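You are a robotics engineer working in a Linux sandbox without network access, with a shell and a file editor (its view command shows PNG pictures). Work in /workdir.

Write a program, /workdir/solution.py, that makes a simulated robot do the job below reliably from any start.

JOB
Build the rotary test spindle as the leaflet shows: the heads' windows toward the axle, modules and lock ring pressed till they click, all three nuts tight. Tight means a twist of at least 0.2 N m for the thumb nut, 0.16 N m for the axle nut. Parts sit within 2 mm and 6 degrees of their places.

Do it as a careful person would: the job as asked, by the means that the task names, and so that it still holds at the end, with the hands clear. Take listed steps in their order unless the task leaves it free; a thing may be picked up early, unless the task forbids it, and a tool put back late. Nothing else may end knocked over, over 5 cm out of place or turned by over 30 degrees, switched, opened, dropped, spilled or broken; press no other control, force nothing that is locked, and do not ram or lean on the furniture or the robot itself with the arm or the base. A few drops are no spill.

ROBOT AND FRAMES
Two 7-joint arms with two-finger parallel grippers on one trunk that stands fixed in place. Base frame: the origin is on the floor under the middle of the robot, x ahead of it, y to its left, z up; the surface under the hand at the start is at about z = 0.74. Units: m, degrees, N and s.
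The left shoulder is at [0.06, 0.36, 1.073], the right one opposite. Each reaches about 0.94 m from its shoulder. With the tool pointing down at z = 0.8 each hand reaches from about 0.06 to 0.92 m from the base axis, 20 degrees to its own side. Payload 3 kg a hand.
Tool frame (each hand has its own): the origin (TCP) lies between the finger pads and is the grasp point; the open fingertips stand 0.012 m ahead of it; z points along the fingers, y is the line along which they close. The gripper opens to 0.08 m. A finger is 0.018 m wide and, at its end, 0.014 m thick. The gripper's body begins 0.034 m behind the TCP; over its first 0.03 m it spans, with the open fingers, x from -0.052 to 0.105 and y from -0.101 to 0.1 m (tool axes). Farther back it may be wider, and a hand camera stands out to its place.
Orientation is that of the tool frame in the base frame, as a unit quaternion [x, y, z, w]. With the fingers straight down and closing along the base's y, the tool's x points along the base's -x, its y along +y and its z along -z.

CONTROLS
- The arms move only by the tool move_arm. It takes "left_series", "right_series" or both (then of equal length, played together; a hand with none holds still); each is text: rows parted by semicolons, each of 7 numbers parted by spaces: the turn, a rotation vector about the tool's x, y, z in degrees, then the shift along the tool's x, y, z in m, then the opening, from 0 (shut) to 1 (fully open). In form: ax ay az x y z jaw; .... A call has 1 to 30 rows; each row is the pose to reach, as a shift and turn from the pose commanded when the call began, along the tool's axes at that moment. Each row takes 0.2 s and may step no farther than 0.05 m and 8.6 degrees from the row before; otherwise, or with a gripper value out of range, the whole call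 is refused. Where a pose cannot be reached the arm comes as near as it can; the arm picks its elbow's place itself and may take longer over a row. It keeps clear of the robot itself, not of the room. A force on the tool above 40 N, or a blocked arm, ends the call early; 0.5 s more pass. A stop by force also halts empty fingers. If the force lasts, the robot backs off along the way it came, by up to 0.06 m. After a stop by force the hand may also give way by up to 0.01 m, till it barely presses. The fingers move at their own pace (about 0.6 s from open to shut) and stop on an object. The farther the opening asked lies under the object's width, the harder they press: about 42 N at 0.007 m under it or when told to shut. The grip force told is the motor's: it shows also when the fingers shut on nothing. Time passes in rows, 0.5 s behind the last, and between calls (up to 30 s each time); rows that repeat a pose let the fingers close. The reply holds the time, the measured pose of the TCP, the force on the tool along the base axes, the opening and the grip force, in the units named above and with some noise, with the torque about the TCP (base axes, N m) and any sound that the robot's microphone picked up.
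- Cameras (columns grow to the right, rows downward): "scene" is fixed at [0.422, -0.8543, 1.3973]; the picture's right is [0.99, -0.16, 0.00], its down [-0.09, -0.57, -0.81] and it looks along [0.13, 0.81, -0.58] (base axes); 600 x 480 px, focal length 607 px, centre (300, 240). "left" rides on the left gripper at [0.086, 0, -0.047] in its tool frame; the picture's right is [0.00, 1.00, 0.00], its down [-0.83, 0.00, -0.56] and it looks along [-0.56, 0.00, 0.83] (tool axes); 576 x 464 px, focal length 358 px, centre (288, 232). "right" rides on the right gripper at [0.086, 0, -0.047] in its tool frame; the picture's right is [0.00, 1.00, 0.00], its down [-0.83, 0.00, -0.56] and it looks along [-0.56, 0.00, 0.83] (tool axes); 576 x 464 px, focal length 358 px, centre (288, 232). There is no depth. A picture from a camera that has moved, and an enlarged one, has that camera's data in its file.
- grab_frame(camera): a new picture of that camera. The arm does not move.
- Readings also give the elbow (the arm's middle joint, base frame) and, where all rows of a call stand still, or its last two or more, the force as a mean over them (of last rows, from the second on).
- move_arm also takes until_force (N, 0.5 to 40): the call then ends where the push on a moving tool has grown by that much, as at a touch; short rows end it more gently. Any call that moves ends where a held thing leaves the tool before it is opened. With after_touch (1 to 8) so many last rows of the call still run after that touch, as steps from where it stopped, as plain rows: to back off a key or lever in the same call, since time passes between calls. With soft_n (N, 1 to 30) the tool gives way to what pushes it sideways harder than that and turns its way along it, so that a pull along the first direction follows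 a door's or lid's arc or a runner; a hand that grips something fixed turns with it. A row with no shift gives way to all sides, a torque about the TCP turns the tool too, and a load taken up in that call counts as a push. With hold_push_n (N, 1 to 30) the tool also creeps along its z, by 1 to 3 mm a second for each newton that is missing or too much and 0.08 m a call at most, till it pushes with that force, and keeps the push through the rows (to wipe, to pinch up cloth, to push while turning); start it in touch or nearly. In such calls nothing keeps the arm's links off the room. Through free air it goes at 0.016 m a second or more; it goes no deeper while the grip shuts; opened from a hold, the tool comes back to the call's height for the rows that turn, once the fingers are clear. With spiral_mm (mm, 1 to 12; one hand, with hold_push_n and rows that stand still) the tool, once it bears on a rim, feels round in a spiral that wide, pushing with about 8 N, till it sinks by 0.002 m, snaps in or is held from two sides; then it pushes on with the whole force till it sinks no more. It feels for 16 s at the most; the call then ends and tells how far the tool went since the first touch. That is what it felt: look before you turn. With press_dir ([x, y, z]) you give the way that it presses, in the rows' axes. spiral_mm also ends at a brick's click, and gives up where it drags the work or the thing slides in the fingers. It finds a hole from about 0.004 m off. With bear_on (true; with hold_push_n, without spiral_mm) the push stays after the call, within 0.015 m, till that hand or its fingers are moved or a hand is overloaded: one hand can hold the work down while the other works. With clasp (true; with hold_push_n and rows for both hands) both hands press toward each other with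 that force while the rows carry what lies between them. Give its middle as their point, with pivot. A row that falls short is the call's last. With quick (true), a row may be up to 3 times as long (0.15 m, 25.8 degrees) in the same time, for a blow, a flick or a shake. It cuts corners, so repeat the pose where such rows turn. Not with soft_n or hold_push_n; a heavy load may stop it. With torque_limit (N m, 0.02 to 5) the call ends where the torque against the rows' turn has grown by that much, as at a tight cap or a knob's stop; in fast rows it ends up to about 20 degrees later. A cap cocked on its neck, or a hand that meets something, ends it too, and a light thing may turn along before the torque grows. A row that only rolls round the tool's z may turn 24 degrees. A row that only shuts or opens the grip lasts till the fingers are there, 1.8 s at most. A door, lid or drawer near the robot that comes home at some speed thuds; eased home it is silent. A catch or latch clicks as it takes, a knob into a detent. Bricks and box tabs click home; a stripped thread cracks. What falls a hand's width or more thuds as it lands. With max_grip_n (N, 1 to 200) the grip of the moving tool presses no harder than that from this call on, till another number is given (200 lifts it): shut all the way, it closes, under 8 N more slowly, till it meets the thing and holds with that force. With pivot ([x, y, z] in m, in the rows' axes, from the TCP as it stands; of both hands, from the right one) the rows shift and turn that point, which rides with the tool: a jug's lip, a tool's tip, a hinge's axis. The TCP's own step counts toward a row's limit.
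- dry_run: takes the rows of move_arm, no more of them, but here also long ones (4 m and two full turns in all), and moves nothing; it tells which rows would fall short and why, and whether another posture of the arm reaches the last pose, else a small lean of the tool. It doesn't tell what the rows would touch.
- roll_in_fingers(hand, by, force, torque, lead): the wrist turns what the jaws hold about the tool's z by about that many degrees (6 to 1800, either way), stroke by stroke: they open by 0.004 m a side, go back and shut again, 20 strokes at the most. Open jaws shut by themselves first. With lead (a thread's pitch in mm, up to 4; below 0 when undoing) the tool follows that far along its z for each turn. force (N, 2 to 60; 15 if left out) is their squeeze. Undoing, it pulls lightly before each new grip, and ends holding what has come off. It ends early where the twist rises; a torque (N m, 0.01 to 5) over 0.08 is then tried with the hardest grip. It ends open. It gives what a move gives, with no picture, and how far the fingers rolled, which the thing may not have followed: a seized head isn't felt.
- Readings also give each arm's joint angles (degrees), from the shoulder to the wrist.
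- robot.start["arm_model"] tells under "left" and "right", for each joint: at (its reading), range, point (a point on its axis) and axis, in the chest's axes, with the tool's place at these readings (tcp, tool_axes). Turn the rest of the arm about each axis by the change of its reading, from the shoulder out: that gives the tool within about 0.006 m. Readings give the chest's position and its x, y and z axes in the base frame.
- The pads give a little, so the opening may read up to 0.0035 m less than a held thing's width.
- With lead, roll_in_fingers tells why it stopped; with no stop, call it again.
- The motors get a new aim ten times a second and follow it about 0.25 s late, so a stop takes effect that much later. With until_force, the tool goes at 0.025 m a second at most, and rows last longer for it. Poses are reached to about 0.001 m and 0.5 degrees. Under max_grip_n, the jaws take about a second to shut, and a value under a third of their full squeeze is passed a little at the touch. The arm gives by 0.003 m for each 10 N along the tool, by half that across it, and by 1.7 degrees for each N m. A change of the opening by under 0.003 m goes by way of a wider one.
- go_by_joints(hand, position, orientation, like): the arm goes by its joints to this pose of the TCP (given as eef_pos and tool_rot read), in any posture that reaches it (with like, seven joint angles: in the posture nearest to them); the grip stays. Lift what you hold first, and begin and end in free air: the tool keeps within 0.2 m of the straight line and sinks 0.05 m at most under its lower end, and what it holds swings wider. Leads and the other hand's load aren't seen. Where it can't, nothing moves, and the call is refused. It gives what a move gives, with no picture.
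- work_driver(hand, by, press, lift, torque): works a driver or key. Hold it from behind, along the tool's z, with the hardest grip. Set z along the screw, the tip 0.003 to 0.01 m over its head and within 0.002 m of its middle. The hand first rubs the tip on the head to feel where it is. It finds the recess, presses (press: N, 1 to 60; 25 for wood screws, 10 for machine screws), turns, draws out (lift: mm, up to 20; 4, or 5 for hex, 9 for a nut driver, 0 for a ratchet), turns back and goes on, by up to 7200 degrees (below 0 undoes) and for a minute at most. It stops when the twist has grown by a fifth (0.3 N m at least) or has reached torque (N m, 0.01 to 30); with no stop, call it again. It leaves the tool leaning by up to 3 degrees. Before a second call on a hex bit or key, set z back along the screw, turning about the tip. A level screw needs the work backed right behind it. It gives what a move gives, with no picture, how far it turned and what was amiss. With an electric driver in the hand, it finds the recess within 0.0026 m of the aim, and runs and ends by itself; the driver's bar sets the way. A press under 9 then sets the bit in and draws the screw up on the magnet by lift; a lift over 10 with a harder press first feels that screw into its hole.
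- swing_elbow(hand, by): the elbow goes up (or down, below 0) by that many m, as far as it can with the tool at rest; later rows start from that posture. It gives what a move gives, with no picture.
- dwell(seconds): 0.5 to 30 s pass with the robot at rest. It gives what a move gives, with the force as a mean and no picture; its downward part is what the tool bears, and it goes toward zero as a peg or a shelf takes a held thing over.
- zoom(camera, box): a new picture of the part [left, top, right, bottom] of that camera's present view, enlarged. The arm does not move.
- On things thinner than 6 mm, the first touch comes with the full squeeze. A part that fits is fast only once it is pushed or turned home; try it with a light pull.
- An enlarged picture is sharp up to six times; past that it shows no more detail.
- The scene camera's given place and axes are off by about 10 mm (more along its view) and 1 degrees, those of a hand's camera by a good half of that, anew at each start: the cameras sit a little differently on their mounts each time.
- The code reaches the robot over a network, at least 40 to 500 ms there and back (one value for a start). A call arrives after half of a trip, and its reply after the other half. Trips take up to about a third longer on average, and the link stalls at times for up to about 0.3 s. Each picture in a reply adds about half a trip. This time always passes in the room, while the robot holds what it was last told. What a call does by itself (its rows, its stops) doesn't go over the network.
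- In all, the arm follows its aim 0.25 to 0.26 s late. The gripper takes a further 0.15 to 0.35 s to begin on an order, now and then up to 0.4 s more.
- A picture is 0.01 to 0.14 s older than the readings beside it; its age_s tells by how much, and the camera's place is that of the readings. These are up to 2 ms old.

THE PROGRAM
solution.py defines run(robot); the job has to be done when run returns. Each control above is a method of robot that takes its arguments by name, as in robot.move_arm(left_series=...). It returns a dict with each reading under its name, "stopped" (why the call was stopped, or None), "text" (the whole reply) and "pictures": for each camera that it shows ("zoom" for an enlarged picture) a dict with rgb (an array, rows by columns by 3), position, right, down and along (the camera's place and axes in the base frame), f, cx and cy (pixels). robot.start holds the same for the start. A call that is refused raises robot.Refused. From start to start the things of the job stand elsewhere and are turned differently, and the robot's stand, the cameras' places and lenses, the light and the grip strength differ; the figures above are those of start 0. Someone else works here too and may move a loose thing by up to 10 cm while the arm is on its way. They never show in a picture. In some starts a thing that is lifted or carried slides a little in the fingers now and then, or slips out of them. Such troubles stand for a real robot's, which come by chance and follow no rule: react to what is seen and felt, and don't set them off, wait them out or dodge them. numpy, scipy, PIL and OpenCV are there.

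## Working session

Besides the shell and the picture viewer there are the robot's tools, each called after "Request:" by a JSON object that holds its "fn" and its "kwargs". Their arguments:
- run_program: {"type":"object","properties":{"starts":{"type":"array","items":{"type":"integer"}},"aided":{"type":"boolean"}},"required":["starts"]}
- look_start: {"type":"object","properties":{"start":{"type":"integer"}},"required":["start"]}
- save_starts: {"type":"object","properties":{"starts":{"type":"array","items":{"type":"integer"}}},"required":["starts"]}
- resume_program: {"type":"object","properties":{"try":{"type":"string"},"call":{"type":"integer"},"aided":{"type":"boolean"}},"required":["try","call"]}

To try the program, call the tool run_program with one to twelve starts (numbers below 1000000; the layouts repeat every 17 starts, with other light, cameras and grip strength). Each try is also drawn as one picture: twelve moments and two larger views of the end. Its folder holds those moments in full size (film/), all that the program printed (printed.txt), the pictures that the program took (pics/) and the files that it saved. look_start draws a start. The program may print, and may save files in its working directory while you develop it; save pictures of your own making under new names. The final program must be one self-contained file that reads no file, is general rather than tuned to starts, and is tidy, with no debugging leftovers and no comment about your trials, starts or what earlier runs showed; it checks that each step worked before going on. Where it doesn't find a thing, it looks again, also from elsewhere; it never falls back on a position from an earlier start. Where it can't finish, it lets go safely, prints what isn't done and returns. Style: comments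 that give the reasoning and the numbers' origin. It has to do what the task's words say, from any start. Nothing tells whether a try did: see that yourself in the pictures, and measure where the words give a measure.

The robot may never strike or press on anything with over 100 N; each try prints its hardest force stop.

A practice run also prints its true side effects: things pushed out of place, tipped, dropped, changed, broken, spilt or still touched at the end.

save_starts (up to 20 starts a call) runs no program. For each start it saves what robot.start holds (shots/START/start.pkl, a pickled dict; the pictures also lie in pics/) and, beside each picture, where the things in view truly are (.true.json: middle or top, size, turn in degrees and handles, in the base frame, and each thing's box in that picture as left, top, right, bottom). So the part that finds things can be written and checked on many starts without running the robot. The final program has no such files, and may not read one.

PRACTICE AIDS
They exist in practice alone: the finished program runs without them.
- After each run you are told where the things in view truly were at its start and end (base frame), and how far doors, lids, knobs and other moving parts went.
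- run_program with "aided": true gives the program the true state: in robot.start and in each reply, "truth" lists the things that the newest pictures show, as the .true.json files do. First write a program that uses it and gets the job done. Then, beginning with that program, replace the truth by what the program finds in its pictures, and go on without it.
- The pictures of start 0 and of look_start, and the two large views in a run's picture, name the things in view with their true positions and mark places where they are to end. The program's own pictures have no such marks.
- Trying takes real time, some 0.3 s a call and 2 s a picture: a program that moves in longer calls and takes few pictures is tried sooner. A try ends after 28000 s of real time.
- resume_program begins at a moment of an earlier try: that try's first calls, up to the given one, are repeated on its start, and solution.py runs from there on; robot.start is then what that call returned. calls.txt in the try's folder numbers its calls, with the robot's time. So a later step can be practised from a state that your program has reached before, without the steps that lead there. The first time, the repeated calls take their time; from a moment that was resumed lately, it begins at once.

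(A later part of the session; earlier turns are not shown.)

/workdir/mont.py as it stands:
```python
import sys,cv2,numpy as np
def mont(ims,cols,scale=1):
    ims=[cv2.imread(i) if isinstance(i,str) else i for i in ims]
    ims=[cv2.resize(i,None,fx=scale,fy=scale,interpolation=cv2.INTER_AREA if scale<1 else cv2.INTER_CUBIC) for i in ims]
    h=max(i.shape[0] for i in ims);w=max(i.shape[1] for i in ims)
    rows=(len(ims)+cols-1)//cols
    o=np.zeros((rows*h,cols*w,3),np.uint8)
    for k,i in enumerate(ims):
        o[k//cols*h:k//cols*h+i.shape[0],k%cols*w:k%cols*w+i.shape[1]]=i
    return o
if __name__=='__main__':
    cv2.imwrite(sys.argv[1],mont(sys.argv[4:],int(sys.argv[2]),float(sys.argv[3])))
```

View /workdir/start0/pics/000_scene.png

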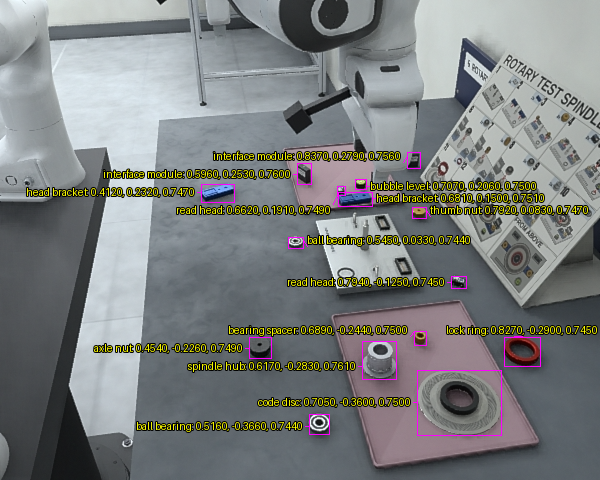

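```bash
cd /workdir && ls runs | tail -20 && ls runs/017_start0 && cat dev/probe5.py && cat dev/sum.py dev/kv.py dev/ba.py dev/t15.py && cat runs/017_start0/printed.txt | head -60
```

```text
012_start0
012_start1
012_start2
012_start7
013_start1
013_start7
014_start1
014_start2
014_start7
015_start0
015_start1
015_start7
016_start0
017_start0
017_start1
017_start2
017_start3
017_start4
017_start7
018_start3
calls.txt
cp.pkl
film
film.png
kept.pkl
log.txt
pics
printed.txt
solution.py

def run(robot):
    job=resumed(robot);part,plan,tool=job.spot;arm=plan.arm
    goal=min((job.bench.plate@s for k,s in STEPS if k is part.kind),key=lambda g:length((g-tool)[:2,3]))
    ax=frame(goal[:3,3]);z=lambda:round((arm.pose-tool)[2,3]*1e3,1)
    def arc(by,step=20,lead=0):
        n=int(np.ceil(abs(by)/step));return [ax@flat((0,0,-lead*a/360*MM),-a)@inverse(ax)@arm.aim.pose for a in np.linspace(0,by,n+1)[1:]]
    arm.send(arc(arm.wrist_turn(arm.pose)-150))
    arm.feel(at_height(arm.aim.pose,tool[2,3]),3,2*MM);note('landed',z())
    for r in(.5,.8,1.1):
        if z()>7.5: arm.rub(r*MM);note('rub',z())
    for i in range(7):
        if i: arm.push(3,arc(50,15))
        z0=z();p=arm.aim.pose;arm.send([at_height(p,arm.pose[2,3]+1.8*MM)]*4);note(i*50,z0,z(),arm.force,arm.reply[arm.side+'_joint angles'][6])
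    arm.send([at_height(p,p[2,3]+MM)])
    for i in range(9):
        arm.set_fingers(0.034);arm.send(arc(arm.wrist_turn(arm.pose)-150));arm.opening=0;arm.send([arm.aim.pose],max_grip_n=10)
        y=arm.wrist_turn(arm.pose);P=arc(300,23,1);st=arm.send(P,torque_limit=0.08)
        if st: arm.aim=Aim(arm.pose)
        note('stroke',i,st,y-arm.wrist_turn(arm.pose),z(),arm.force,arm.torque,arm.reply['clock'])
        if i>=6: v=arm.look();job.follow_plate(v)
    arm.set_fingers(0.034);arm.send(arc(arm.wrist_turn(arm.pose)-50));arm.opening=0;arm.send([arm.aim.pose],max_grip_n=200)
    for i in range(16):
        P=arc(1.5);arm.send(P*5);note('twist',i,yaw_of(arm.pose),arm.torque[2],arm.force)
    job.follow_plate(arm.look())
import sys,re
for run in sys.argv[1:]:
    print('==',run,end='')
    for l in open(f'/workdir/runs/{run}/log.txt'):
        if not l.startswith('   #'):
            m=re.search(r'heard: [^|]*',l)
            if m: print(' <%s %s>'%(l.split()[0],m[0][7:].strip()),end='')
            if 'STOP' in l and 'touch' not in l and 'rose to the torque' not in l: print(' <%s %s>'%(l.split()[0],l.split('STOP')[1].strip()[:110]),end='')
            continue
        w=l[5:].replace('[',' ').replace(']',' ').split();f=lambda *i:','.join('%.1f'%float(w[k]) for k in i)
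        if w[0]=='=====':
            if w[1]!='over': print('\n'+w[-1],w[-3][:6],end='')
        elif w[0]=='landed': print(' L'+f(3),end='')
        elif w[0]=='rubbed': print(' r'+f(4),end='')
        elif w[0]=='pressed': print(' P'+f(1,2,3),end='')
        elif w[0]=='rolled': print(' R%d%s'%(float(w[1]),w[2][0]),end='')
        elif w[0]=='carried' and (max(abs(float(w[1])),abs(float(w[2])))>0.3 or float(w[4])<0.6): print(' C'+f(1,2,4),end='')
        elif w[0]=='built': print(' B'+f(1,4,5),end='')
        elif w[0] in('TROUBLE','STAGE','real') or w[0]=='missing' and len(w)>1: print(' !'+' '.join(w[:9]),end='')
    print()
# kv.py run cols scale selectors(tag | n | a-b)
exec(open('/workdir/dev/ba.py').read())
sel=sys.argv[4:];ims=[]
for run in sys.argv[1].split(','):
  for n,tag,v,k,pose in kept(run):
    if any(s==tag or s==str(n) or (k and s==tag+':'+k.name.split()[-1]) or ('-' in s and int(s.split('-')[0])<=n<=int(s.split('-')[1])) for s in sel):
        ims.append(label(draw(v,[(k.shape,pose)] if k and 'raw' not in sel else [],1),f'{n} {tag}'))
cv2.imwrite('/workdir/v/a.jpg',mont(ims,int(sys.argv[2]),float(sys.argv[3])));print(len(ims))
import pickle,sys,glob,json,time
for f in sorted(glob.glob('/workdir/src/[a-f]_*.py')): exec(open(f).read())
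from scipy.optimize import least_squares
sys.path.insert(0,'/workdir')
from mont import mont
np.set_printoptions(precision=3,suppress=True,linewidth=170)
def rect(v,F,x0,x1,y0,y1,res):
    X,Y=np.meshgrid(np.arange(x0,x1,res),np.arange(y0,y1,res),indexing='ij')
    q=v.project(apply(F,np.stack([X,Y,0*X],-1)*MM)).astype(np.float32)
    return np.clip(cv2.remap(v.rgb,q[...,0],q[...,1],cv2.INTER_CUBIC),0,255).astype(np.uint8)[...,::-1].copy()
def draw(v,items,k=2,reach=None):
    im=cv2.resize(v.rgb.astype(np.uint8)[...,::-1],None,fx=k,fy=k,interpolation=cv2.INTER_CUBIC)
    for shape,pose in items:
        e=shape.visible(v,pose)
        for q in v.project(apply(pose,e[:,POINT])): cv2.circle(im,tuple(int(x) for x in np.round(((q+.5)*k-.5)*16)),16,(255,0,255),-1,cv2.LINE_AA,4)
        if reach:
            for q in Match(v,shape,pose,reach).found: cv2.circle(im,tuple(int(x) for x in np.round(((q+.5)*k-.5)*16)),10,(0,255,0),-1,cv2.LINE_AA,4)
    return im
def grid(im,x0,y0,res,step=5):
    im=im.copy();h,w=im.shape[:2]
    for x in np.arange(np.ceil(x0/step)*step,x0+h*res,step):
        r=int(round((x-x0)/res));cv2.putText(im,'%g'%x,(2,r+4),0,0.4,(0,255,255))
        for y in np.arange(np.ceil(y0/step)*step,y0+w*res,step):
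            c=int(round((y-y0)/res));cv2.drawMarker(im,(c,r),(0,255,255),0,4)
    for y in np.arange(np.ceil(y0/step)*step,y0+w*res,step): cv2.putText(im,'%g'%y,(int((y-y0)/res)-8,10),0,0.4,(0,255,255))
    return im
def mnt(d,t):
    m=CAMERA@frame(turn=t);m[:3,3]+=np.array(d)*MM;return m
M1={'right':mnt([0.891,4.294,3.789],[-0.419,0.133,0.083]),'left':mnt([5.086,1.953,-2.412],[-0.168,-0.557,-0.533])}
K={k.name:k for k in KINDS}
def kept(run):
    o=[]
    for n,tag,d,name,pose in pickle.load(open(f'/workdir/runs/{run}/kept.pkl','rb')):
        v=View.__new__(View);v.__dict__.update(d);v.rgb=v.rgb.astype(np.float32);v.smooth=cv2.GaussianBlur(v.rgb,(0,0),0.7);h=[]
        for pd,q in d['hiding']:
            p=Prism.__new__(Prism);p.__dict__=pd;h.append((p,q))
        v.hiding=h;o.append((n,tag,v,K.get(name),pose))
    return o
def label(im,t):
    im=np.ascontiguousarray(im);cv2.putText(im,t,(4,20),0,0.7,(0,0,0),4);cv2.putText(im,t,(4,20),0,0.7,(0,255,255),2);return im
exec(open('/workdir/dev/ba.py').read())
class R: start=pickle.load(open('/workdir/shots/0/start.pkl','rb'))
arms=[Arm(R,s) for s in('left','right')];K={k.name:k for k in KINDS}
G={k:grips_of(k) for k in KINDS}
for s in [int(a) for a in sys.argv[1:]]:
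    P,tr,L,ps=pickle.load(open(f'/workdir/dev/bench{s}.pkl','rb'));B=Bench(P);B.trays=tr;B.leaflet=L;B.loose=[Part(K[n],p) for n,p in ps];o=[];t=time.time()
    for kind,st in STEPS:
        goals=[P@st@flat((0,0,0),y) for y in range(0,360,kind.period or 15)]
        gs=[g for g in G[kind] if g.lean==0 or 'nut' not in kind.name]
        c=[(best_plan(B,arms,p,goals,gs),p) for p in B.loose if p.kind is kind]
        pl,p=min(c,key=lambda x:x[0].cost if x[0] else 99)
        tag=''
        if not pl:
            pl=best_plan(B,arms,p,[flat((0.42,0.0,0.9),y) for y in range(0,360,15)],G[kind]);tag='STAGE'
        o.append('%s:%s'%(kind.name.split()[-1],'NONE%s'%p.pose[:2,3] if not pl else '%s%s%.1f%s'%(tag,pl.arm.side[0],pl.cost,'/%d'%pl.grip.lean if pl.grip.lean else '')))
        B.loose.remove(p);B.built.append(Part(kind,P@st))
    print(s,*o,round(time.time()-t))
```

```bash
cd /workdir && cut -c1-330 runs/018_start3/log.txt | sed -n '28,100p'
```

```text
162 move_arm left=4:0 0 0 -0.002 0.004 -3.06 0 -> t=440.6 p=[658.8,-47.2,790.0] yaw=130.5 z=[-0.4,-0.1] F=[-5.7,-0.3,-1.5] T=[-0.01,0.02,-0.03] w=23.8 g=29.4 q=[6,61,39,79,-42,55,-175]  
   # 300 6.00 6.00 [-5.7 -0.3 -1.5] -175.30
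163 move_arm left=1:0 0 0 0.001 -0.003 2.06 0 -> t=441.3 p=[658.8,-47.2,790.0] yaw=130.5 z=[-0.4,-0.2] F=[-6.1,1.3,2.6] T=[0.04,0.03,0.0] w=23.8 g=28.9 q=[6,61,39,79,-42,55,-175]  
164 move_arm left=1:0 0 0 0 0 0 0.425 -> t=442.9 p=[658.8,-47.2,789.9] yaw=130.5 z=[-0.4,-0.2] F=[0.4,0.2,-0.2] T=[-0.01,0.02,-0.05] w=33.8 g=0.1 q=[6,61,39,79,-42,55,-175]  
165 move_arm left=16:0.04015 -0.08239 59.56 1.753 -2.717 -0.005 0.425 -> t=446.8 p=[663.7,-47.1,790.0] yaw=71.4 z=[-0.3,-0.2] F=[-0.1,-0.3,-0.3] T=[0.02,0.0,0.02] w=33.8 g=0.1 q=[44,54,-12,79,14,48,98]  
166 move_arm left=1:0 0 0 0 0 0 0 max_grip_n=10 -> t=448.6 p=[662.1,-46.2,789.6] yaw=71.2 z=[-0.3,-0.2] F=[-5.4,3.7,-0.4] T=[0.06,0.01,-0.04] w=24.0 g=8.6 q=[44,54,-12,80,14,48,98]  
167 move_arm left=14:-0.04044 0.08299 -60 1.476 2.9 0.836 0 torque_limit=0.08 -> t=452.8 p=[658.9,-47.0,789.1] yaw=130.6 z=[-0.4,-0.2] F=[-4.5,0.8,-0.3] T=[0.07,-0.05,-0.01] w=24.0 g=8.9 q=[6,61,38,79,-42,55,-175]  
   # stroke 0 False 300.41 5.10 [-4.5  0.8 -0.3] [ 0.07 -0.05 -0.01] 452.80
168 move_arm left=1:0 0 0 0 0 0 0.425 -> t=454.4 p=[658.9,-46.9,789.1] yaw=130.5 z=[-0.3,-0.1] F=[-0.6,0.2,0.3] T=[0.0,0.03,0.0] w=33.9 g=0.1 q=[6,61,38,79,-42,55,-175]  
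169 move_arm left=16:0.04015 -0.0824 59.57 1.753 -2.717 -0.005 0.425 -> t=458.2 p=[663.3,-47.2,788.6] yaw=71.9 z=[-0.3,-0.2] F=[0.3,0.7,0.6] T=[-0.01,-0.01,0.0] w=33.9 g=0.1 q=[44,54,-13,79,14,48,98]  
170 move_arm left=1:0 0 0 0 0 0 0 max_grip_n=10 -> t=459.9 p=[662.5,-47.0,788.7] yaw=71.4 z=[-0.4,-0.2] F=[-4.5,0.5,0.8] T=[0.03,0.0,-0.03] w=23.9 g=9.0 q=[44,54,-13,79,14,48,98]  
171 move_arm left=14:-0.04044 0.08299 -60 1.476 2.9 0.836 0 torque_limit=0.08 -> t=463.4 p=[659.2,-47.5,788.4] yaw=131.0 z=[-0.1,-0.2] F=[-3.4,-1.2,0.6] T=[-0.01,0.05,-0.04] w=23.9 g=8.3 q=[6,61,38,79,-42,54,-175]  
   # stroke 1 False 300.25 4.40 [-3.4 -1.2  0.6] [-0.01  0.05 -0.04] 463.40
172 move_arm left=1:0 0 0 0 0 0 0.425 -> t=464.8 p=[659.3,-47.5,788.4] yaw=131.0 z=[-0.1,-0.2] F=[0.1,0.2,0.2] T=[0.02,-0.04,0.0] w=34.0 g=0.1 q=[6,61,38,79,-42,54,-175]  
173 move_arm left=15:0.04052 -0.08315 60.12 1.781 -2.732 -0.005 0.425 -> t=468.4 p=[664.1,-47.1,789.1] yaw=71.8 z=[-0.2,-0.5] F=[0.6,0.1,0.3] T=[-0.01,0.02,0.0] w=34.0 g=0.1 q=[44,54,-13,79,15,48,98]  
174 move_arm left=1:0 0 0 0 0 0 0 max_grip_n=10 -> t=470.4 p=[662.4,-47.2,788.8] yaw=71.4 z=[-0.6,-0.1] F=[-6.3,2.1,1.4] T=[0.06,0.02,-0.02] w=23.9 g=8.7 q=[44,54,-13,79,14,49,98]  
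175 move_arm left=14:-0.04044 0.08299 -60 1.476 2.9 0.836 0 torque_limit=0.08 -> t=474.5 p=[659.6,-47.6,788.0] yaw=131.1 z=[-0.2,-0.2] F=[-3.9,0.5,1.1] T=[0.05,0.04,-0.01] w=23.9 g=9.1 q=[6,61,38,78,-41,54,-175]  
   # stroke 2 False 300.07 4.00 [-3.9  0.5  1.1] [ 0.05  0.04 -0.01] 474.50
176 move_arm left=1:0 0 0 0 0 0 0.425 -> t=475.5 p=[661.0,-47.0,789.3] yaw=131.3 z=[-0.2,-0.2] F=[-0.5,0.0,1.2] T=[0.03,0.02,-0.02] w=33.9 g=0.2 q=[6,61,38,78,-41,55,-175]  
177 move_arm left=15:0.04069 -0.08349 60.36 1.793 -2.738 -0.005 0.425 -> t=479.1 p=[664.5,-45.6,786.7] yaw=71.6 z=[0.0,0.0] F=[0.4,0.0,-1.0] T=[-0.03,0.02,0.0] w=33.9 g=0.0 q=[44,54,-13,79,14,48,98]  
178 move_arm left=1:0 0 0 0 0 0 0 max_grip_n=10 -> t=480.8 p=[662.6,-45.8,786.6] yaw=70.8 z=[-0.3,0.1] F=[-3.5,1.9,-0.5] T=[-0.03,-0.02,-0.02] w=24.1 g=8.3 q=[44,54,-13,79,14,48,97]  
179 move_arm left=14:-0.04044 0.08299 -60 1.476 2.9 0.836 0 torque_limit=0.08 -> t=484.2 p=[660.1,-46.7,786.2] yaw=130.6 z=[-0.1,0.0] F=[-4.1,1.9,-0.7] T=[0.04,0.03,-0.03] w=24.1 g=8.6 q=[6,62,38,78,-42,55,-175]  
   # stroke 3 False 300.02 2.20 [-4.1  1.9 -0.7] [ 0.04  0.03 -0.03] 484.20
180 move_arm left=1:0 0 0 0 0 0 0.425 -> t=485.8 p=[660.2,-46.7,786.4] yaw=130.6 z=[-0.1,0.2] F=[1.2,-0.1,0.1] T=[0.01,-0.02,0.02] w=34.1 g=0.1 q=[6,62,38,78,-42,54,-175]  
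181 move_arm left=16:0.04025 -0.08259 59.71 1.76 -2.721 -0.005 0.425 -> t=489.6 p=[665.0,-46.4,786.6] yaw=71.7 z=[0.1,-0.1] F=[0.5,0.4,0.7] T=[0.02,0.01,-0.01] w=34.1 g=0.0 q=[44,54,-13,79,15,48,98]  
182 move_arm left=1:0 0 0 0 0 0 0 max_grip_n=10 -> t=491.4 p=[663.6,-46.3,786.7] yaw=71.4 z=[-0.1,-0.1] F=[-3.9,3.1,1.5] T=[0.0,-0.02,0.02] w=24.2 g=8.7 q=[44,54,-13,79,14,48,98]  
183 move_arm left=14:-0.04044 0.08299 -60 1.476 2.9 0.836 0 torque_limit=0.08 -> t=495.5 p=[659.5,-47.3,786.0] yaw=131.0 z=[-0.2,0.2] F=[-2.6,3.3,0.2] T=[0.02,-0.03,-0.01] w=24.2 g=8.4 q=[6,62,38,78,-42,55,-175]  
   # stroke 4 False 300.18 2.00 [-2.6  3.3  0.2] [ 0.02 -0.03 -0.01] 495.50
184 move_arm left=1:0 0 0 0 0 0 0.425 -> t=496.5 p=[660.6,-48.7,787.2] yaw=131.1 z=[-0.2,-0.3] F=[-0.7,0.0,-0.2] T=[0.0,-0.01,-0.02] w=33.9 g=0.1 q=[6,62,38,78,-41,54,-175]  
185 move_arm left=15:0.04058 -0.08327 60.2 1.785 -2.734 -0.005 0.425 -> t=500.1 p=[662.8,-46.8,785.4] yaw=71.3 z=[-0.0,-0.2] F=[0.7,-0.5,-0.1] T=[0.04,-0.02,-0.01] w=33.9 g=0.0 q=[44,54,-13,80,15,48,98]  
186 move_arm left=1:0 0 0 0 0 0 0 max_grip_n=10 -> t=501.8 p=[663.0,-46.8,785.5] yaw=71.2 z=[-0.1,-0.3] F=[-0.2,0.5,-0.3] T=[-0.01,-0.04,-0.01] w=24.0 g=9.0 q=[44,54,-13,80,15,48,98]  
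187 move_arm left=14:-0.04044 0.08299 -60 1.476 2.9 0.836 0 torque_limit=0.08 -> t=505.2 p=[659.7,-47.5,785.3] yaw=130.8 z=[-0.0,-0.1] F=[-4.8,2.0,0.4] T=[0.03,-0.04,-0.04] w=24.0 g=9.0 q=[6,62,38,78,-42,54,-175]  
   # stroke 5 False 300.13 1.30 [-4.8  2.   0.4] [ 0.03 -0.04 -0.04] 505.20
188 move_arm left=1:0 0 0 0 0 0 0.425 -> t=507.1 p=[659.7,-47.5,785.3] yaw=130.6 z=[0.1,-0.2] F=[0.3,0.1,-0.7] T=[-0.02,-0.04,0.0] w=34.0 g=0.0 q=[6,62,38,78,-42,54,-175]  
189 move_arm left=16:0.04026 -0.08261 59.73 1.761 -2.721 -0.005 0.425 -> t=511.1 p=[663.7,-47.3,785.3] yaw=71.6 z=[-0.3,0.1] F=[-0.1,-0.5,0.1] T=[0.01,-0.01,0.02] w=34.0 g=0.1 q=[44,55,-13,79,15,48,98]  
190 move_arm left=1:0 0 0 0 0 0 0 max_grip_n=10 -> t=512.7 p=[662.7,-47.2,785.8] yaw=71.4 z=[-0.2,-0.1] F=[-3.2,1.6,1.0] T=[-0.02,0.0,-0.03] w=24.0 g=8.8 q=[44,54,-13,79,15,48,98]  
191 move_arm left=14:-0.04044 0.08299 -60 1.476 2.9 0.836 0 torque_limit=0.08 -> t=516.3 p=[659.3,-49.7,784.8] yaw=176.4 z=[-0.1,0.0] F=[0.8,0.8,0.6] T=[-0.07,0.01,0.05] w=24.0 g=8.3 q=[11,59,31,79,-34,52,-132] STOP stopped in row 14 (left hand): the torque grew by the amount asked; the commanded pose is now the measured one
   # stroke 6 True 254.64 0.80 [0.8 0.8 0.6] [-0.07  0.01  0.05] 516.30
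192 grab_frame camera=left ->   
   # plate [ 1.24 -0.67] [660.09  30.03] 1.51 0.79 173
193 move_arm left=1:0 0 0 0 0 0 0.425 -> t=517.6 p=[659.2,-49.7,784.8] yaw=176.3 z=[-0.1,0.0] F=[0.0,-0.7,0.1] T=[-0.02,0.01,0.0] w=34.2 g=0.1 q=[11,59,31,79,-34,52,-132]  
194 move_arm left=13:0.2111 -0.006545 105.7 0.217 -1.031 -0 0.425 -> t=520.8 p=[658.8,-49.0,784.4] yaw=71.0 z=[-0.1,0.2] F=[-0.2,-0.8,-0.2] T=[-0.02,0.01,0.0] w=34.2 g=0.1 q=[44,54,-13,80,14,48,98]  
195 move_arm left=1:0 0 0 0 0 0 0 max_grip_n=10 -> t=522.7 p=[659.7,-49.8,785.3] yaw=70.4 z=[0.0,0.0] F=[4.4,-2.9,-0.4] T=[-0.03,-0.08,-0.01] w=24.9 g=9.4 q=[44,54,-13,80,14,48,97]  
196 move_arm left=14:-0.1199 0.003716 -60 0.626 0.216 0.832 0 torque_limit=0.08 -> t=523.7 p=[659.7,-49.1,785.8] yaw=47.3 z=[0.3,-0.0] F=[-1.5,-2.5,0.1] T=[-0.01,0.02,0.09] w=24.4 g=9.1 q=[41,54,-9,80,9,47,77] STOP stopped in row 3 (left hand): the torque grew by the amount asked; the commanded pose is now the measured one
   # stroke 7 True 23.09 1.80 [-1.5 -2.5  0.1] [-0.01  0.02  0.09] 523.70
197 grab_frame camera=left ->   
   # plate [-1.66  0.15] [658.43  30.18] 0.36 0.95 165
198 move_arm left=1:0 0 0 0 0 0 0.425 -> t=525.0 p=[659.8,-49.0,785.8] yaw=47.2 z=[0.3,-0.0] F=[0.1,0.7,0.5] T=[-0.01,0.0,-0.01] w=34.1 g=0.1 q=[41,54,-9,80,9,47,77]  
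199 move_arm left=2:-0.06725 -0.08074 -23.49 0.095 0.006 -0 0.425 -> t=526.0 p=[660.1,-48.7,785.7] yaw=70.6 z=[0.1,0.1] F=[-0.5,-0.1,0.1] T=[0.01,-0.02,-0.04] w=34.1 g=0.0 q=[44,54,-13,80,14,47,98]  
200 move_arm left=1:0 0 0 0 0 0 0 max_grip_n=10 -> t=527.6 p=[659.7,-48.8,785.7] yaw=70.5 z=[0.0,0.2] F=[0.1,0.5,-0.7] T=[0.01,0.04,0.0] w=24.5 g=8.5 q=[44,54,-13,80,14,47,98]  
201 move_arm left=14:-0.1717 -0.2062 -60 0.229 -0.057 0.833 0 torque_limit=0.08 -> t=528.5 p=[660.0,-48.2,785.9] yaw=64.9 z=[0.1,0.3] F=[-0.7,1.9,0.6] T=[0.02,0.01,-0.03] w=24.4 g=8.1 q=[43,54,-12,80,13,48,93] STOP stopped in row 2 (left hand): the torque grew by the amount asked; the commanded pose is now the measured one
   # stroke 8 True 5.54 1.90 [-0.7  1.9  0.6] [ 0.02  0.01 -0.03] 528.50
202 grab_frame camera=left ->   
   # plate [0.15 0.01] [658.58  30.19] 0.29 0.98 177
203 move_arm left=1:0 0 0 0 0 0 0.425 -> t=529.6 p=[659.6,-49.2,785.9] yaw=64.9 z=[0.1,0.3] F=[-0.1,-0.5,-0.6] T=[-0.01,-0.01,0.02] w=34.0 g=0.0 q=[44,54,-12,80,13,48,93]  
204 move_arm left=5:0.5207 -0.1158 94.33 0.844 -1.396 -0.006 0.425 -> t=531.2 p=[660.3,-48.3,784.4] yaw=-29.5 z=[0.4,0.0] F=[0.5,-0.6,0.1] T=[-0.01,0.0,0.04] w=34.0 g=0.0 q=[30,53,6,80,-7,46,8]  
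205 move_arm left=1:0 0 0 0 0 0 0 max_grip_n=200 -> t=532.3 p=[659.8,-49.7,785.0] yaw=-29.4 z=[0.5,-0.0] F=[-1.1,-2.5,-0.7] T=[0.0,0.03,-0.03] w=23.8 g=28.9 q=[30,53,6,80,-6,46,8]  
206 move_arm left=5:0.00828 -0.001841 1.5 -0.008 -0.028 0 0 -> t=533.9 p=[659.8,-49.8,785.0] yaw=-30.7 z=[0.4,0.0] F=[-0.9,-0.8,-0.2] T=[0.01,0.06,0.06] w=23.8 g=28.7 q=[30,53,6,80,-7,46,7]  
   # twist 0 -30.74 0.06 [-0.9 -0.8 -0.2]
207 move_arm left=5:0.00828 -0.001841 1.5 -0.008 -0.028 0 0 -> t=536.2 p=[659.8,-49.8,785.0] yaw=-32.0 z=[0.4,0.0] F=[0.1,0.5,-0.2] T=[0.0,0.04,0.03] w=23.8 g=28.9 q=[30,53,6,80,-7,46,6]  
   # twist 1 -32.05 0.03 [ 0.1  0.5 -0.2]
208 move_arm left=5:0.00828 -0.001841 1.5 -0.008 -0.028 0 0 -> t=537.8 p=[659.8,-49.8,785.0] yaw=-33.5 z=[0.4,0.0] F=[-1.0,-2.2,-1.2] T=[0.06,-0.02,0.03] w=23.8 g=28.7 q=[29,53,6,80,-7,46,5]  
   # twist 2 -33.46 0.03 [-1.  -2.2 -1.2]
209 move_arm left=5:0.00828 -0.001841 1.5 -0.008 -0.028 0 0 -> t=539.4 p=[659.8,-49.8,785.0] yaw=-35.2 z=[0.4,0.0] F=[-3.1,0.1,-1.8] T=[0.01,-0.06,0.03] w=23.8 g=29.0 q=[29,53,7,80,-8,46,3]  
   # twist 3 -35.17 0.03 [-3.1  0.1 -1.8]
210 move_arm left=5:0.00828 -0.001841 1.5 -0.008 -0.028 0 0 -> t=540.9 p=[659.8,-49.8,785.0] yaw=-36.6 z=[0.1,-0.3] F=[-3.0,1.2,-0.3] T=[0.11,-0.04,0.04] w=23.8 g=28.7 q=[29,54,7,80,-8,46,2]  
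   # twist 4 -36.62 0.04 [-3.   1.2 -0.3]
211 move_arm left=5:0.00828 -0.001841 1.5 -0.008 -0.028 0 0 -> t=542.5 p=[659.8,-49.8,785.0] yaw=-38.2 z=[0.2,-0.2] F=[-4.8,1.3,0.0] T=[0.1,-0.09,0.03] w=23.8 g=28.8 q=[29,54,7,80,-8,47,0]  
   # twist 5 -38.17 0.03 [-4.8  1.3  0. ]
212 move_arm left=5:0.00828 -0.001841 1.5 -0.008 -0.028 0 0 -> t=544.1 p=[659.8,-49.9,785.0] yaw=-39.6 z=[0.1,0.1] F=[-5.3,1.6,0.3] T=[0.04,-0.05,0.03] w=23.8 g=29.4 q=[28,54,8,80,-8,47,-1]  
   # twist 6 -39.62 0.03 [-5.3  1.6  0.3]
213 move_arm left=5:0.00828 -0.001841 1.5 -0.008 -0.028 0 0 -> t=545.6 p=[659.8,-49.9,785.0] yaw=-41.2 z=[0.4,-0.0] F=[-4.0,1.0,-0.1] T=[0.06,0.0,0.09] w=23.8 g=28.7 q=[28,54,8,80,-9,46,-2]  
   # twist 7 -41.22 0.09 [-4.   1.  -0.1]
```

```bash
cd /workdir && grep -h roll_in runs/017_start0/log.txt runs/017_start1/log.txt | cut -c1-420 | head -30; cat shots/0/pics/*scene*.true.json | head -c 1500
```

```text
92 roll_in_fingers hand=left by=900 lead=1.0 torque=0.3 -> t=224.1 p=[660.2,60.1,791.4] yaw=-76.2 z=[-1.0,-0.4] F=[0.2,-0.3,0.9] T=[-0.02,0.0,-0.01] w=38.6 g=0.0 q=[19,44,8,97,-8,40,-45]  fingers rolled: 900.0 | strokes: 7
94 roll_in_fingers hand=left by=900 lead=1.0 torque=0.3 -> t=291.0 p=[659.8,60.3,787.1] yaw=-77.9 z=[-0.3,0.2] F=[0.2,-0.3,0.2] T=[0.03,-0.01,0.0] w=39.0 g=0.0 q=[15,45,13,97,-14,40,-43]  fingers rolled: 900.0 | strokes: 7
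96 roll_in_fingers hand=left by=900 lead=1.0 torque=0.3 -> t=341.0 p=[660.2,60.4,786.1] yaw=-137.4 z=[0.0,0.0] F=[0.1,-0.1,-0.5] T=[-0.02,0.0,0.0] w=37.6 g=0.0 q=[5,48,24,96,-27,42,-95] STOP fingers rolled: 416.0 | strokes: 6 | stopped: the twist at the wrist rose to the torque asked for
112 roll_in_fingers hand=left by=900 lead=1.0 torque=0.3 -> t=421.3 p=[659.6,-99.5,791.7] yaw=-76.2 z=[-0.9,-0.0] F=[-0.2,-0.2,-0.1] T=[0.01,-0.01,-0.03] w=37.8 g=0.0 q=[30,60,11,68,-11,54,-34]  fingers rolled: 900.0 | strokes: 7
114 roll_in_fingers hand=left by=900 lead=1.0 torque=0.3 -> t=487.8 p=[659.4,-99.7,785.5] yaw=-77.9 z=[-0.1,0.5] F=[0.0,0.2,-0.3] T=[-0.02,0.0,-0.04] w=38.0 g=0.0 q=[31,60,10,68,-11,53,-35]  fingers rolled: 900.0 | strokes: 7
116 roll_in_fingers hand=left by=900 lead=1.0 torque=0.3 -> t=553.3 p=[659.1,-99.8,787.2] yaw=-117.2 z=[0.2,0.4] F=[-0.4,-0.5,0.1] T=[-0.01,-0.04,0.02] w=37.8 g=0.1 q=[26,61,17,68,-18,54,-71] STOP fingers rolled: 752.0 | strokes: 7 | stopped: the twist at the wrist rose to the torque asked for
389 roll_in_fingers hand=right by=900 lead=1.0 torque=0.3 -> t=1064.5 p=[659.7,-19.9,829.6] yaw=73.4 z=[0.1,-0.7] F=[0.1,0.7,0.3] T=[0.02,0.02,0.03] w=45.4 g=0.1 q=[15,44,18,93,-18,46,-34]  fingers rolled: 900.0 | strokes: 7
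391 roll_in_fingers hand=right by=900 lead=1.0 torque=0.3 -> t=1133.0 p=[659.9,-19.4,824.6] yaw=71.4 z=[-0.7,0.2] F=[-0.3,0.1,-0.5] T=[-0.01,-0.01,0.0] w=45.4 g=0.1 q=[15,44,17,92,-16,46,-33]  fingers rolled: 900.0 | strokes: 7
393 roll_in_fingers hand=right by=900 lead=1.0 torque=0.3 -> t=1176.8 p=[659.4,-19.9,827.8] yaw=14.9 z=[0.1,-0.1] F=[0.8,-0.3,0.8] T=[-0.03,0.0,0.01] w=45.0 g=0.1 q=[25,42,6,93,-6,44,18] STOP fingers rolled: 407.0 | strokes: 5 | stopped: the twist at the wrist rose to the torque asked for
115 roll_in_fingers hand=left by=900 lead=1.0 torque=0.3 -> t=272.9 p=[609.6,110.8,789.9] yaw=-75.2 z=[0.4,-0.8] F=[-0.3,0.6,0.1] T=[0.03,-0.03,-0.02] w=38.0 g=0.1 q=[9,36,15,114,-16,31,-40]  fingers rolled: 900.0 | strokes: 7
117 roll_in_fingers hand=left by=900 lead=1.0 torque=0.3 -> t=337.5 p=[608.0,111.1,785.7] yaw=-76.1 z=[0.3,-0.4] F=[-0.2,0.1,-0.5] T=[0.01,-0.02,-0.05] w=38.0 g=0.1 q=[8,37,16,114,-18,31,-40]  fingers rolled: 900.0 | strokes: 7
119 roll_in_fingers hand=left by=900 lead=1.0 torque=0.3 -> t=389.6 p=[606.6,111.9,787.1] yaw=-81.2 z=[0.0,0.0] F=[0.0,-1.2,-0.4] T=[0.01,0.0,0.0] w=38.2 g=0.0 q=[7,36,17,114,-19,32,-44] STOP fingers rolled: 534.0 | strokes: 6 | stopped: the twist at the wrist rose to the torque asked for
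135 roll_in_fingers hand=left by=900 lead=1.0 torque=0.3 -> t=456.8 p=[608.4,-48.2,790.1] yaw=105.5 z=[0.6,0.4] F=[-0.7,0.0,-0.5] T=[-0.02,0.01,-0.02] w=38.3 g=0.0 q=[2,57,42,91,-48,51,-192]  fingers rolled: 900.0 | strokes: 6
137 roll_in_fingers hand=left by=900 lead=1.0 torque=0.3 -> t=520.2 p=[607.9,-48.3,785.8] yaw=105.3 z=[0.8,-0.1] F=[-0.1,0.3,-0.7] T=[0.0,-0.02,0.02] w=37.9 g=0.0 q=[2,57,42,92,-48,50,-192]  fingers rolled: 900.0 | strokes: 6
139 roll_in_fingers hand=left by=900 lead=1.0 torque=0.3 -> t=602.2 p=[607.6,-48.5,786.6] yaw=-37.1 z=[-0.1,0.3] F=[0.1,-0.3,0.0] T=[0.0,0.0,-0.03] w=37.6 g=0.0 q=[31,46,6,94,-7,41,4] STOP fingers rolled: 614.0 | strokes: 8 | stopped: the twist at the wrist rose to the torque asked for
428 roll_in_fingers hand=right by=900 lead=1.0 torque=0.3 -> t=1133.1 p=[607.4,31.5,830.0] yaw=74.6 z=[-0.4,0.5] F=[0.2,0.2,0.3] T=[0.0,-0.02,-0.01] w=45.6 g=0.1 q=[17,42,21,97,-19,44,-28]  fingers rolled: 900.0 | strokes: 7
430 roll_in_fingers hand=right by=900 lead=1.0 torque=0.3 -> t=1198.8 p=[607.4,31.6,824.7] yaw=73.9 z=[-0.8,-0.3] F=[0.3,0.7,0.6] T=[0.0,-0.03,-0.02] w=45.8 g=0.0 q=[20,42,18,97,-17,45,-28]  fingers rolled: 900.0 | strokes: 7
432 roll_in_fingers hand=right by=900 lead=1.0 torque=0.3 -> t=1259.8 p=[607.6,29.0,828.0] yaw=-86.4 z=[0.0,-0.2] F=[0.0,0.0,0.4] T=[-0.01,0.0,-0.01] w=46.1 g=0.0 q=[47,40,-13,98,12,43,115]  fingers rolled: 880.0 | strokes: 6
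434 roll_in_fingers hand=right by=900 lead=1.0 torque=0.3 -> t=1321.2 p=[605.4,29.5,830.8] yaw=-86.9 z=[-0.1,0.6] F=[-0.8,0.7,0.0] T=[-0.02,-0.01,0.0] w=45.2 g=0.0 q=[47,40,-13,99,13,43,114]  fingers rolled: 720.0 | strokes: 5
436 roll_in_fingers hand=right by=900 lead=1.0 torque=0.3 -> t=1382.4 p=[604.4,28.4,831.0] yaw=-86.8 z=[-0.1,0.1] F=[0.4,0.4,0.7] T=[0.01,0.03,0.01] w=44.9 g=0.1 q=[47,40,-13,99,12,43,115]  fingers rolled: 720.0 | strokes: 5
438 roll_in_fingers hand=right by=900 lead=1.0 torque=0.3 -> t=1443.7 p=[603.5,28.9,831.0] yaw=-86.8 z=[-0.2,0.5] F=[-0.1,0.0,-0.2] T=[-0.02,-0.02,0.0] w=44.9 g=0.0 q=[47,40,-13,99,13,43,114]  fingers rolled: 720.0 | strokes: 5
{"time_s": 0.0, "things": [{"name": "head bracket", "centre": [0.412, 0.232, 0.747], "size": [0.063, 0.024, 0.014], "yaw": 21.0, "tilt": 0, "foot_top_z": [0.74, 0.754], "box": [201, 184, 234, 202]}, {"name": "read head", "centre": [0.662, 0.191, 0.749], "size": [0.021, 0.013, 0.01], "yaw": -97.0, "tilt": 0, "foot_top_z": [0.744, 0.754], "box": [337, 186, 345, 195]}, {"name": "ball bearing", "centre": [0.516, -0.366, 0.744], "size": [0.026, 0.026, 0.008], "yaw": -91.0, "tilt": 0, "foot_top_z": [0.74, 0.748], "box": [309, 414, 329, 434]}, {"name": "head bracket", "centre": [0.681, 0.15, 0.751], "size": [0.063, 0.024, 0.014], "yaw": 7.0, "tilt": 0, "foot_top_z": [0.744, 0.758], "box": [338, 192, 372, 206]}, {"name": "read head", "centre": [0.794, -0.125, 0.745], "size": [0.021, 0.013, 0.01], "yaw": 145.0, "tilt": 0, "foot_top_z": [0.74, 0.75], "box": [451, 276, 466, 288]}, {"name": "ball bearing", "centre": [0.545, 0.033, 0.744], "size": [0.026, 0.026, 0.008], "yaw": -45.0, "tilt": 0, "foot_top_z": [0.74, 0.748], "box": [288, 237, 303, 248]}, {"name": "bubble level", "centre": [0.707, 0.206, 0.75], "size":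 [0.022, 0.022, 0.012], "yaw": -179.0, "tilt": 0, "foot_top_z": [0.744, 0.756], "box": [355, 179, 366, 189]}, {"name": "bearing spacer", "centre": [0.689, -0.244, 0.75], "size": [0.016, 0.016, 0.012], "yaw": 21.0, "tilt": 0, "foot_top_z": [0.744, 0.756], "box": [414, 331, 426, 345]}, {"name": "spindle hub", "centre": [0.617, -0.283, 0.761], "size": [0.048, 0.048, 0.034], "yaw":
```

```bash
cd /workdir && grep '#' runs/018_start3/log.txt | cut -c1-100 | head -12; grep twist runs/018_start3/log.txt | cut -c1-60 | tail -10; grep -n -i "twist\|tight" runs/016_start0/log.txt | cut -c1-200 | head -30; python3 dev/sum.py 017_start2 017_start3 017_start4
```

```text
   # landed 9.40
   # rub 9.30
   # rub 9.10
   # rub 9.20
   # 0 9.20 11.50 [-0.4  0.5 -0.6] 98.00
   # 50 9.10 10.20 [ 0.4 -0.2 -0.8] 52.80
   # 100 9.20 10.20 [-0.1  0.4 -0.5] 8.30
   # 150 8.60 10.40 [-0.7 -0.4 -0.2] -36.60
   # 200 6.20 6.20 [-1.6 -1.7 -4.2] -82.30
   # 250 6.20 6.20 [-6.9  1.4 -0.1] -128.50
   # 300 6.00 6.00 [-5.7 -0.3 -1.5] -175.30
   # stroke 0 False 300.41 5.10 [-4.5  0.8 -0.3] [ 0.07 -0.05 -0.01] 452.80
   # twist 6 -39.62 0.03 [-5.3  1.6  0.3]
   # twist 7 -41.22 0.09 [-4.   1.  -0.1]
   # twist 8 -42.82 -0.04 [-1.2  0.9 -2.8]
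   # twist 9 -44.31 -0.04 [-1.4  1.  -2.8]
   # twist 10 -45.64 0.03 [-1.5  0.6 -1.5]
   # twist 11 -47.03 0.12 [-0.1 -3.2 -3.6]
   # twist 12 -48.52 0.07 [-1.8 -3.7 -2.9]
   # twist 13 -49.80 0.13 [-2.1 -3.2 -3.8]
   # twist 14 -51.44 0.16 [ 0.3 -1.3 -4.1]
   # twist 15 -52.98 0.13 [-1.2  0.3 -0.3]
11:97 roll_in_fingers hand=left by=1080 lead=1 torque=0.3 -> t=332.9 p=[658.7,59.5,791.2] yaw=-123.7 z=[0.0,0.0] F=[0.0,0.7,0.5] T=[0.02,0.01,0.01] w=37.2 g=0.0 q=[7,46,22,97,-24,41,-83] STOP fingers 
== 017_start2
42 bracke L20.6 r13.7 L8.9 r0.7 L-0.1 P-0.3,-0.6,-0.1 B0.7,0.2,0.8
65 bracke L5.7 r-0.1 P0.1,-0.7,-0.1 B0.9,0.3,0.9
84 nut L6.3 R900F R900F <101 fingers rolled: 544.0 | strokes: 6 | stopped: it turns too hard, or the strokes slip, at about 0.25 N m> R544F R900F R840F R766T B0.3,-0.0,0.3
110 nut L6.6 R900F R900F R890F R661F R64T B0.3,0.4,0.3
134 head L1.0 r0.1 P0.3,0.7,0.1 B0.5,-0.1,1.0
153 head !STAGE 0.5 -0. 0.74 C0.1,0.0,0.5 L1.7 r1.8 r1.8 r1.8 r1.7 r1.7 r1.7 r1.8 P0.2,0.8,1.8 B0.4,1.2,0.7
190 level L3.1 r2.6 r1.5 r1.4 r0.2 P0.5,0.5,0.1 B0.9,0.2,0.9
213 module C-0.3,0.2,0.3 <224 stops so far: 1, the hardest at 40 N | stopped in row 1 (left hand): the force on the tool passed its limit at> !TROUBLE the left arm was stopped: stopped in row L17.8 r7.0 r7.0 r7.0 r7.0 r7.0 r7.0 r7.0 P3.0,-0.6,6.3 B0.3,0.3,0.3
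271 module !TROUBLE the interface module is not where it was !missing 'interface module' !real time 1470 cpu 55
== 017_start3
42 bracke L20.8 r9.7 L7.3 r1.7 L-0.2 P0.3,0.2,-0.2 B0.8,-0.2,0.8
65 bracke L20.6 r12.0 L9.1 r1.0 L-0.1 P-0.0,-0.4,-0.1 B0.9,0.6,0.9
87 nut L6.5 R900F R900F R412T B0.2,0.9,0.3
107 nut !TROUBLE the thumb nut is not where it was L6.3 <146 fingers rolled: 170.0 | strokes: 2 | stopped: the grip shut on nothing> R170F <148 fingers rolled: 0.0 | strokes: 0 | stopped: the jaws are shut, and hold nothing> R0F <150 fingers rolled: 0.0 | strokes: 0 | stopped: the jaws are shut, and hold nothing> R0F <152 fingers rolled: 0.0 | strokes: 0 | stopped: the jaws are shut, and hold nothing> R0F <154 fingers rolled: 0.0 | strokes: 0 | stopped: the jaws are shut, and hold nothing> R0F <156 fingers rolled: 0.0 | strokes: 0 | stopped: the jaws are shut, and hold nothing> R0F B0.1,-0.3,0.1
159 head L1.5 r0.3 P-0.1,2.1,0.3 B0.5,-0.3,1.0
178 head L2.1 r2.1 r2.1 r2.1 r2.0 r2.0 r2.0 r2.0 P-1.4,1.1,2.0 B0.5,1.9,0.6
204 level L-0.6 P0.7,-0.7,-0.7 B1.0,-0.3,1.0
223 module L7.5 r5.7 r5.5 r5.4 r5.3 r5.2 r5.2 r5.0 <243 snap> P0.5,0.2,-0.4 B0.6,-0.9,0.9
248 module <256 stopped in row 17 (left hand): the held thing left the tool; the commanded pose is now the measured one> !TROUBLE the left arm was stopped: stopped in row L7.7 r5.6 r5.5 r5.1 r4.8 r4.6 r4.4 r4.3 L4.3 <299 snap> P0.4,-0.0,-0.5 B0.8,-0.5,0.8
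304 bearin <313 stopped in row 11 (right hand): the held thing left the tool; the commanded pose is now the measured one> !TROUBLE the right arm was stopped: stopped in row L25.9 r22.4 L22.3 r7.3 L0.3 P0.4,0.1,0.3 B0.3,1.1,0.8
357 spacer L17.3 r0.5 P0.1,0.2,0.4 B0.7,0.8,0.8
376 bearin L5.8 r0.8 P0.4,-0.4,0.7 B0.9,0.1,0.9
395 hub !STAGE 0.5 0.06 0.74 L30.1 r22.8 L15.8 r6.3 L1.9 r0.8 P0.2,-0.3,0.7 B0.5,-0.7,0.9
430 disc L1.6 r1.6 r1.4 L1.4 r1.4 r1.4 L1.4 r1.4 L1.4 r1.4 L1.4 r1.4 L1.4 P0.4,-0.5,1.4 B0.7,0.6,0.8
461 ring L19.2 r17.4 r9.9 L4.4 r3.3 <478 snap> r2.3 r2.3 r2.3 r2.2 L2.3 P0.7,0.9,1.3 B0.3,2.1,0.6
488 nut L9.3 r6.8 R900F R900F R390T B0.8,0.2,0.9 !real time 2140 cpu 86
== 017_start4
42 bracke !TROUBLE the head bracket is not where it was L7.2 r-0.1 P-0.0,0.3,-0.2 B0.9,0.5,0.9
87 bracke L6.6 r0.1 P0.4,0.2,0.1 B0.8,0.2,0.8
106 nut L8.2 r6.2 R900F R900F R900F R454T B0.4,0.3,1.0
129 nut !STAGE 0.48 -0. 0.74 L6.2 R900F R900F R900F R900F R272T B0.1,-1.2,0.2
166 head L2.5 r2.4 r2.5 r2.5 r2.5 r2.5 r2.5 r2.6 P0.3,-1.1,2.5 B0.8,0.3,0.8
192 head !STAGE 0.48 -0. 0.74 C-0.5,-0.0,0.6 L2.4 r2.4 r2.5 r2.5 r2.5 r2.5 r2.5 r2.5 P-0.5,-0.1,2.4 B0.8,0.1,0.7
229 level L1.4 r1.4 r1.4 r1.4 r1.3 r1.3 r1.3 L1.3 r1.3 P0.1,0.9,1.3 B1.0,-0.0,1.0
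255 module L8.1 r5.4 r5.2 r5.2 r5.0 r4.9 r4.8 r4.5 <276 snap> P0.5,0.3,-0.3 B0.7,-1.1,1.0
281 module !STAGE 0.48 -0. 0.74 L8.0 r5.5 r5.3 r5.2 r5.1 r5.1 r4.7 r4.5 <313 snap> P-0.1,-0.1,-0.6 B0.9,-0.4,0.9
318 bearin L25.6 r11.2 L0.5 P-0.1,0.5,0.5 B0.8,0.6,0.8
338 spacer L17.8 r0.5 P0.4,0.4,0.5 B0.7,0.7,0.8
357 bearin L5.5 r0.5 P0.3,0.5,0.5 B0.7,0.8,0.9
376 hub L0.2 P0.8,-0.2,0.2 B0.4,0.5,0.9
394 disc C0.3,-0.2,0.7 L1.5 r1.6 r1.7 r1.7 r1.6 L1.6 r1.5 r1.5 r1.5 P0.5,0.4,1.5 B0.5,1.4,0.8
420 ring L18.5 <433 snap> r2.1 r2.1 r2.1 r2.1 r2.4 r2.4 r2.4 P1.0,0.5,-0.3 B0.3,2.8,0.6
445 nut L9.7 r6.9 R900F R900F R621T B0.9,0.7,0.9 !real time 2373 cpu 61
```

```bash
cd /workdir && python3 dev/kv.py 017_start2 4 0.5 shut:module carried:module over:module built:module
```

```text
7
```

View /workdir/v/a.jpg

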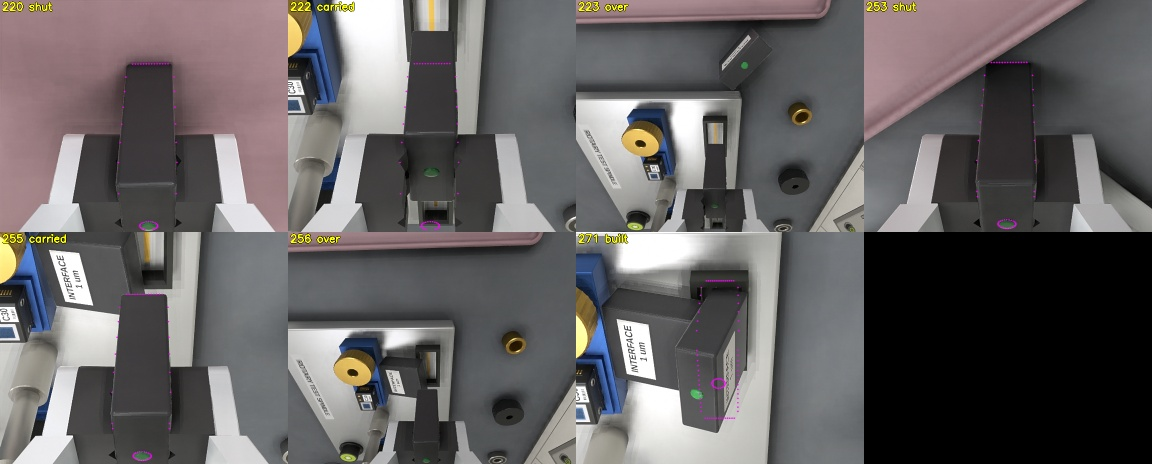

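```bash
cd /workdir && cat > dev/st.py <<'E'
import glob,collections,numpy as np
S=collections.defaultdict(lambda:collections.defaultdict(list))
for f in glob.glob('runs/017*/log.txt'):
    k=None;i=0
    for l in open(f):
        if not l.startswith('   #'): continue
        w=l[5:].replace('[',' ').replace(']',' ').split()
        if w[0]=='=====': i=0
        if w[0]=='seen':
            k=w[1]+w[2];S[k]['seen%d'%(i%2)].append(float(w[3]));i+=1
        if w[0]=='TROUBLE': i=0
        if w[0]=='held': S[k]['held'].append(float(w[8]));h=float(w[8])
        if w[0]=='carried': S[k]['ratio'].append(float(w[4])/h)
        if w[0]=='plate': S[k]['plate'].append(float(w[6]));S[k]['n'].append(float(w[7])/100)
for k in S:
    print(k,' '.join('%s %s..%.2f'%(n,','.join('%.2f'%x for x in sorted(v)[:2]),np.median(v)) for n,v in S[k].items()))
E
python3 dev/st.py; grep -h dry_run runs/*/log.txt | cut -c1-600 | head -4; grep -h -i "dry" runs/00*/printed.txt | cut -c1-400 | head -5; python3 -c "
import pickle;s=pickle.load(open('shots/0/start.pkl','rb'));m=s['arm_model']
for k in m: print(k,m[k]['range'],m[k]['at'])"; head -3 runs/017_start0/log.txt | cut -c1-300; python3 --version
```

```text
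headbracket seen0 0.80,0.81..0.86 seen1 0.00,0.00..0.85 held 0.79,0.84..0.94 ratio 0.82,0.93..1.00 plate 0.96,0.98..1.00 n 1.08,1.35..1.60
thumbnut seen0 0.90,0.92..0.94 seen1 0.00,0.95..0.98 held 0.93,0.97..0.98 ratio 0.99,1.00..1.02 plate 0.89,0.91..0.99 n 1.14,2.06..2.11
readhead seen0 0.83,0.94..0.97 seen1 0.99,0.99..1.00 held 0.59,0.59..0.92 ratio 0.79,0.80..1.03 plate 0.93,0.94..0.98 n 1.90,2.01..2.33
bubblelevel seen0 1.00,1.00..1.00 seen1 0.99,1.00..1.00 held 0.88,0.96..0.99 ratio 1.00,1.00..1.01 plate 0.91,0.91..0.96 n 1.52,1.61..1.62
interfacemodule seen0 0.03,0.72..0.92 seen1 0.90,0.92..0.97 held 0.81,0.84..0.93 ratio 0.30,0.95..1.06 plate 0.88,0.93..0.99 n 1.22,1.35..1.48
ballbearing seen0 1.00,1.00..1.00 seen1 0.98,0.99..1.00 held 0.96,0.97..0.99 ratio 0.98,0.98..0.98 plate 0.98,1.00..1.00 n 1.56,1.60..1.67
bearingspacer seen0 0.86,0.88..0.89 seen1 0.93,0.98..0.98 held 0.91,0.95..0.97 ratio 0.86,0.98..1.00 plate 1.00,1.00..1.00 n 1.67,1.68..1.71
spindlehub seen0 0.85,0.88..0.90 seen1 0.86,0.91..0.96 held 0.73,0.83..0.91 ratio 0.91,0.92..0.93 plate 0.92,0.93..0.97 n 1.18,1.40..1.51
codedisc seen0 0.76,0.88..0.89 seen1 0.88,0.92..0.93 held 0.93,0.95..0.95 ratio 0.77,0.88..0.93 plate 1.00,1.00..1.00 n 0.82,0.86..0.91
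lockring seen0 0.87,0.92..0.93 seen1 0.97,0.98..0.98 held 0.91,0.99..0.99 ratio 0.88,0.93..0.95 plate 0.98,1.00..1.00 n 1.23,1.25..1.25
axlenut seen0 0.99,0.99..0.99 seen1 0.89,0.89..0.90 held 0.92,0.92..0.94 ratio 1.00,1.05..1.07 plate 0.99,0.99..0.99 n 1.38,1.48..1.50
left [[-164.0, 164.0], [-99.0, 99.0], [-164.0, 164.0], [6.0, 174.0], [-164.0, 164.0], [-33.0, 179.0], [-209.0, 119.0]] [6.02, -25.98, 8.08, 145.62, 4.07, 60.21, 11.27]
right [[-164.0, 164.0], [-99.0, 99.0], [-164.0, 164.0], [6.0, 174.0], [-164.0, 164.0], [-33.0, 179.0], [-209.0, 119.0]] [13.35, 8.71, 4.54, 115.25, -0.83, 56.07, 18.31]
1 move_arm left=5:0 12 0 46.2 200.8 36.4 1 -> t=1.9 p=[400.1,459.7,1029.1] yaw=-0.1 z=[-12.0,-0.1] F=[-0.1,0.5,0.4] T=[-0.02,0.03,0.0] w=80.0 g=0.1 q=[-6,-25,-9,148,-7,68,-10]  
2 move_arm right=8:0 12 0 214.4 -277.1 -9.9 1 -> t=4.1 p=[400.5,-459.7,1030.5] yaw=0.1 z=[-11.8,0.3] F=[0.1,0.4,-0.1] T=[-0.02,0.04,-0.02] w=79.9 g=0.0 q=[-3,-25,-12,148,-8,68,-9]  
3 move_arm left=1:-0.1212 -0.01625 -0.06595 0.252 0.175 -0.637 1 -> t=4.9 p=[400.3,459.3,1030.2] yaw=-0.1 z=[-12.0,0.0] F=[0.3,-0.3,-0.3] T=[-0.02,0.02,0.02] w=80.0 g=0.1 q=[-6,-25,-8,148,-7,68,-10]  
Python 3.13.15
```

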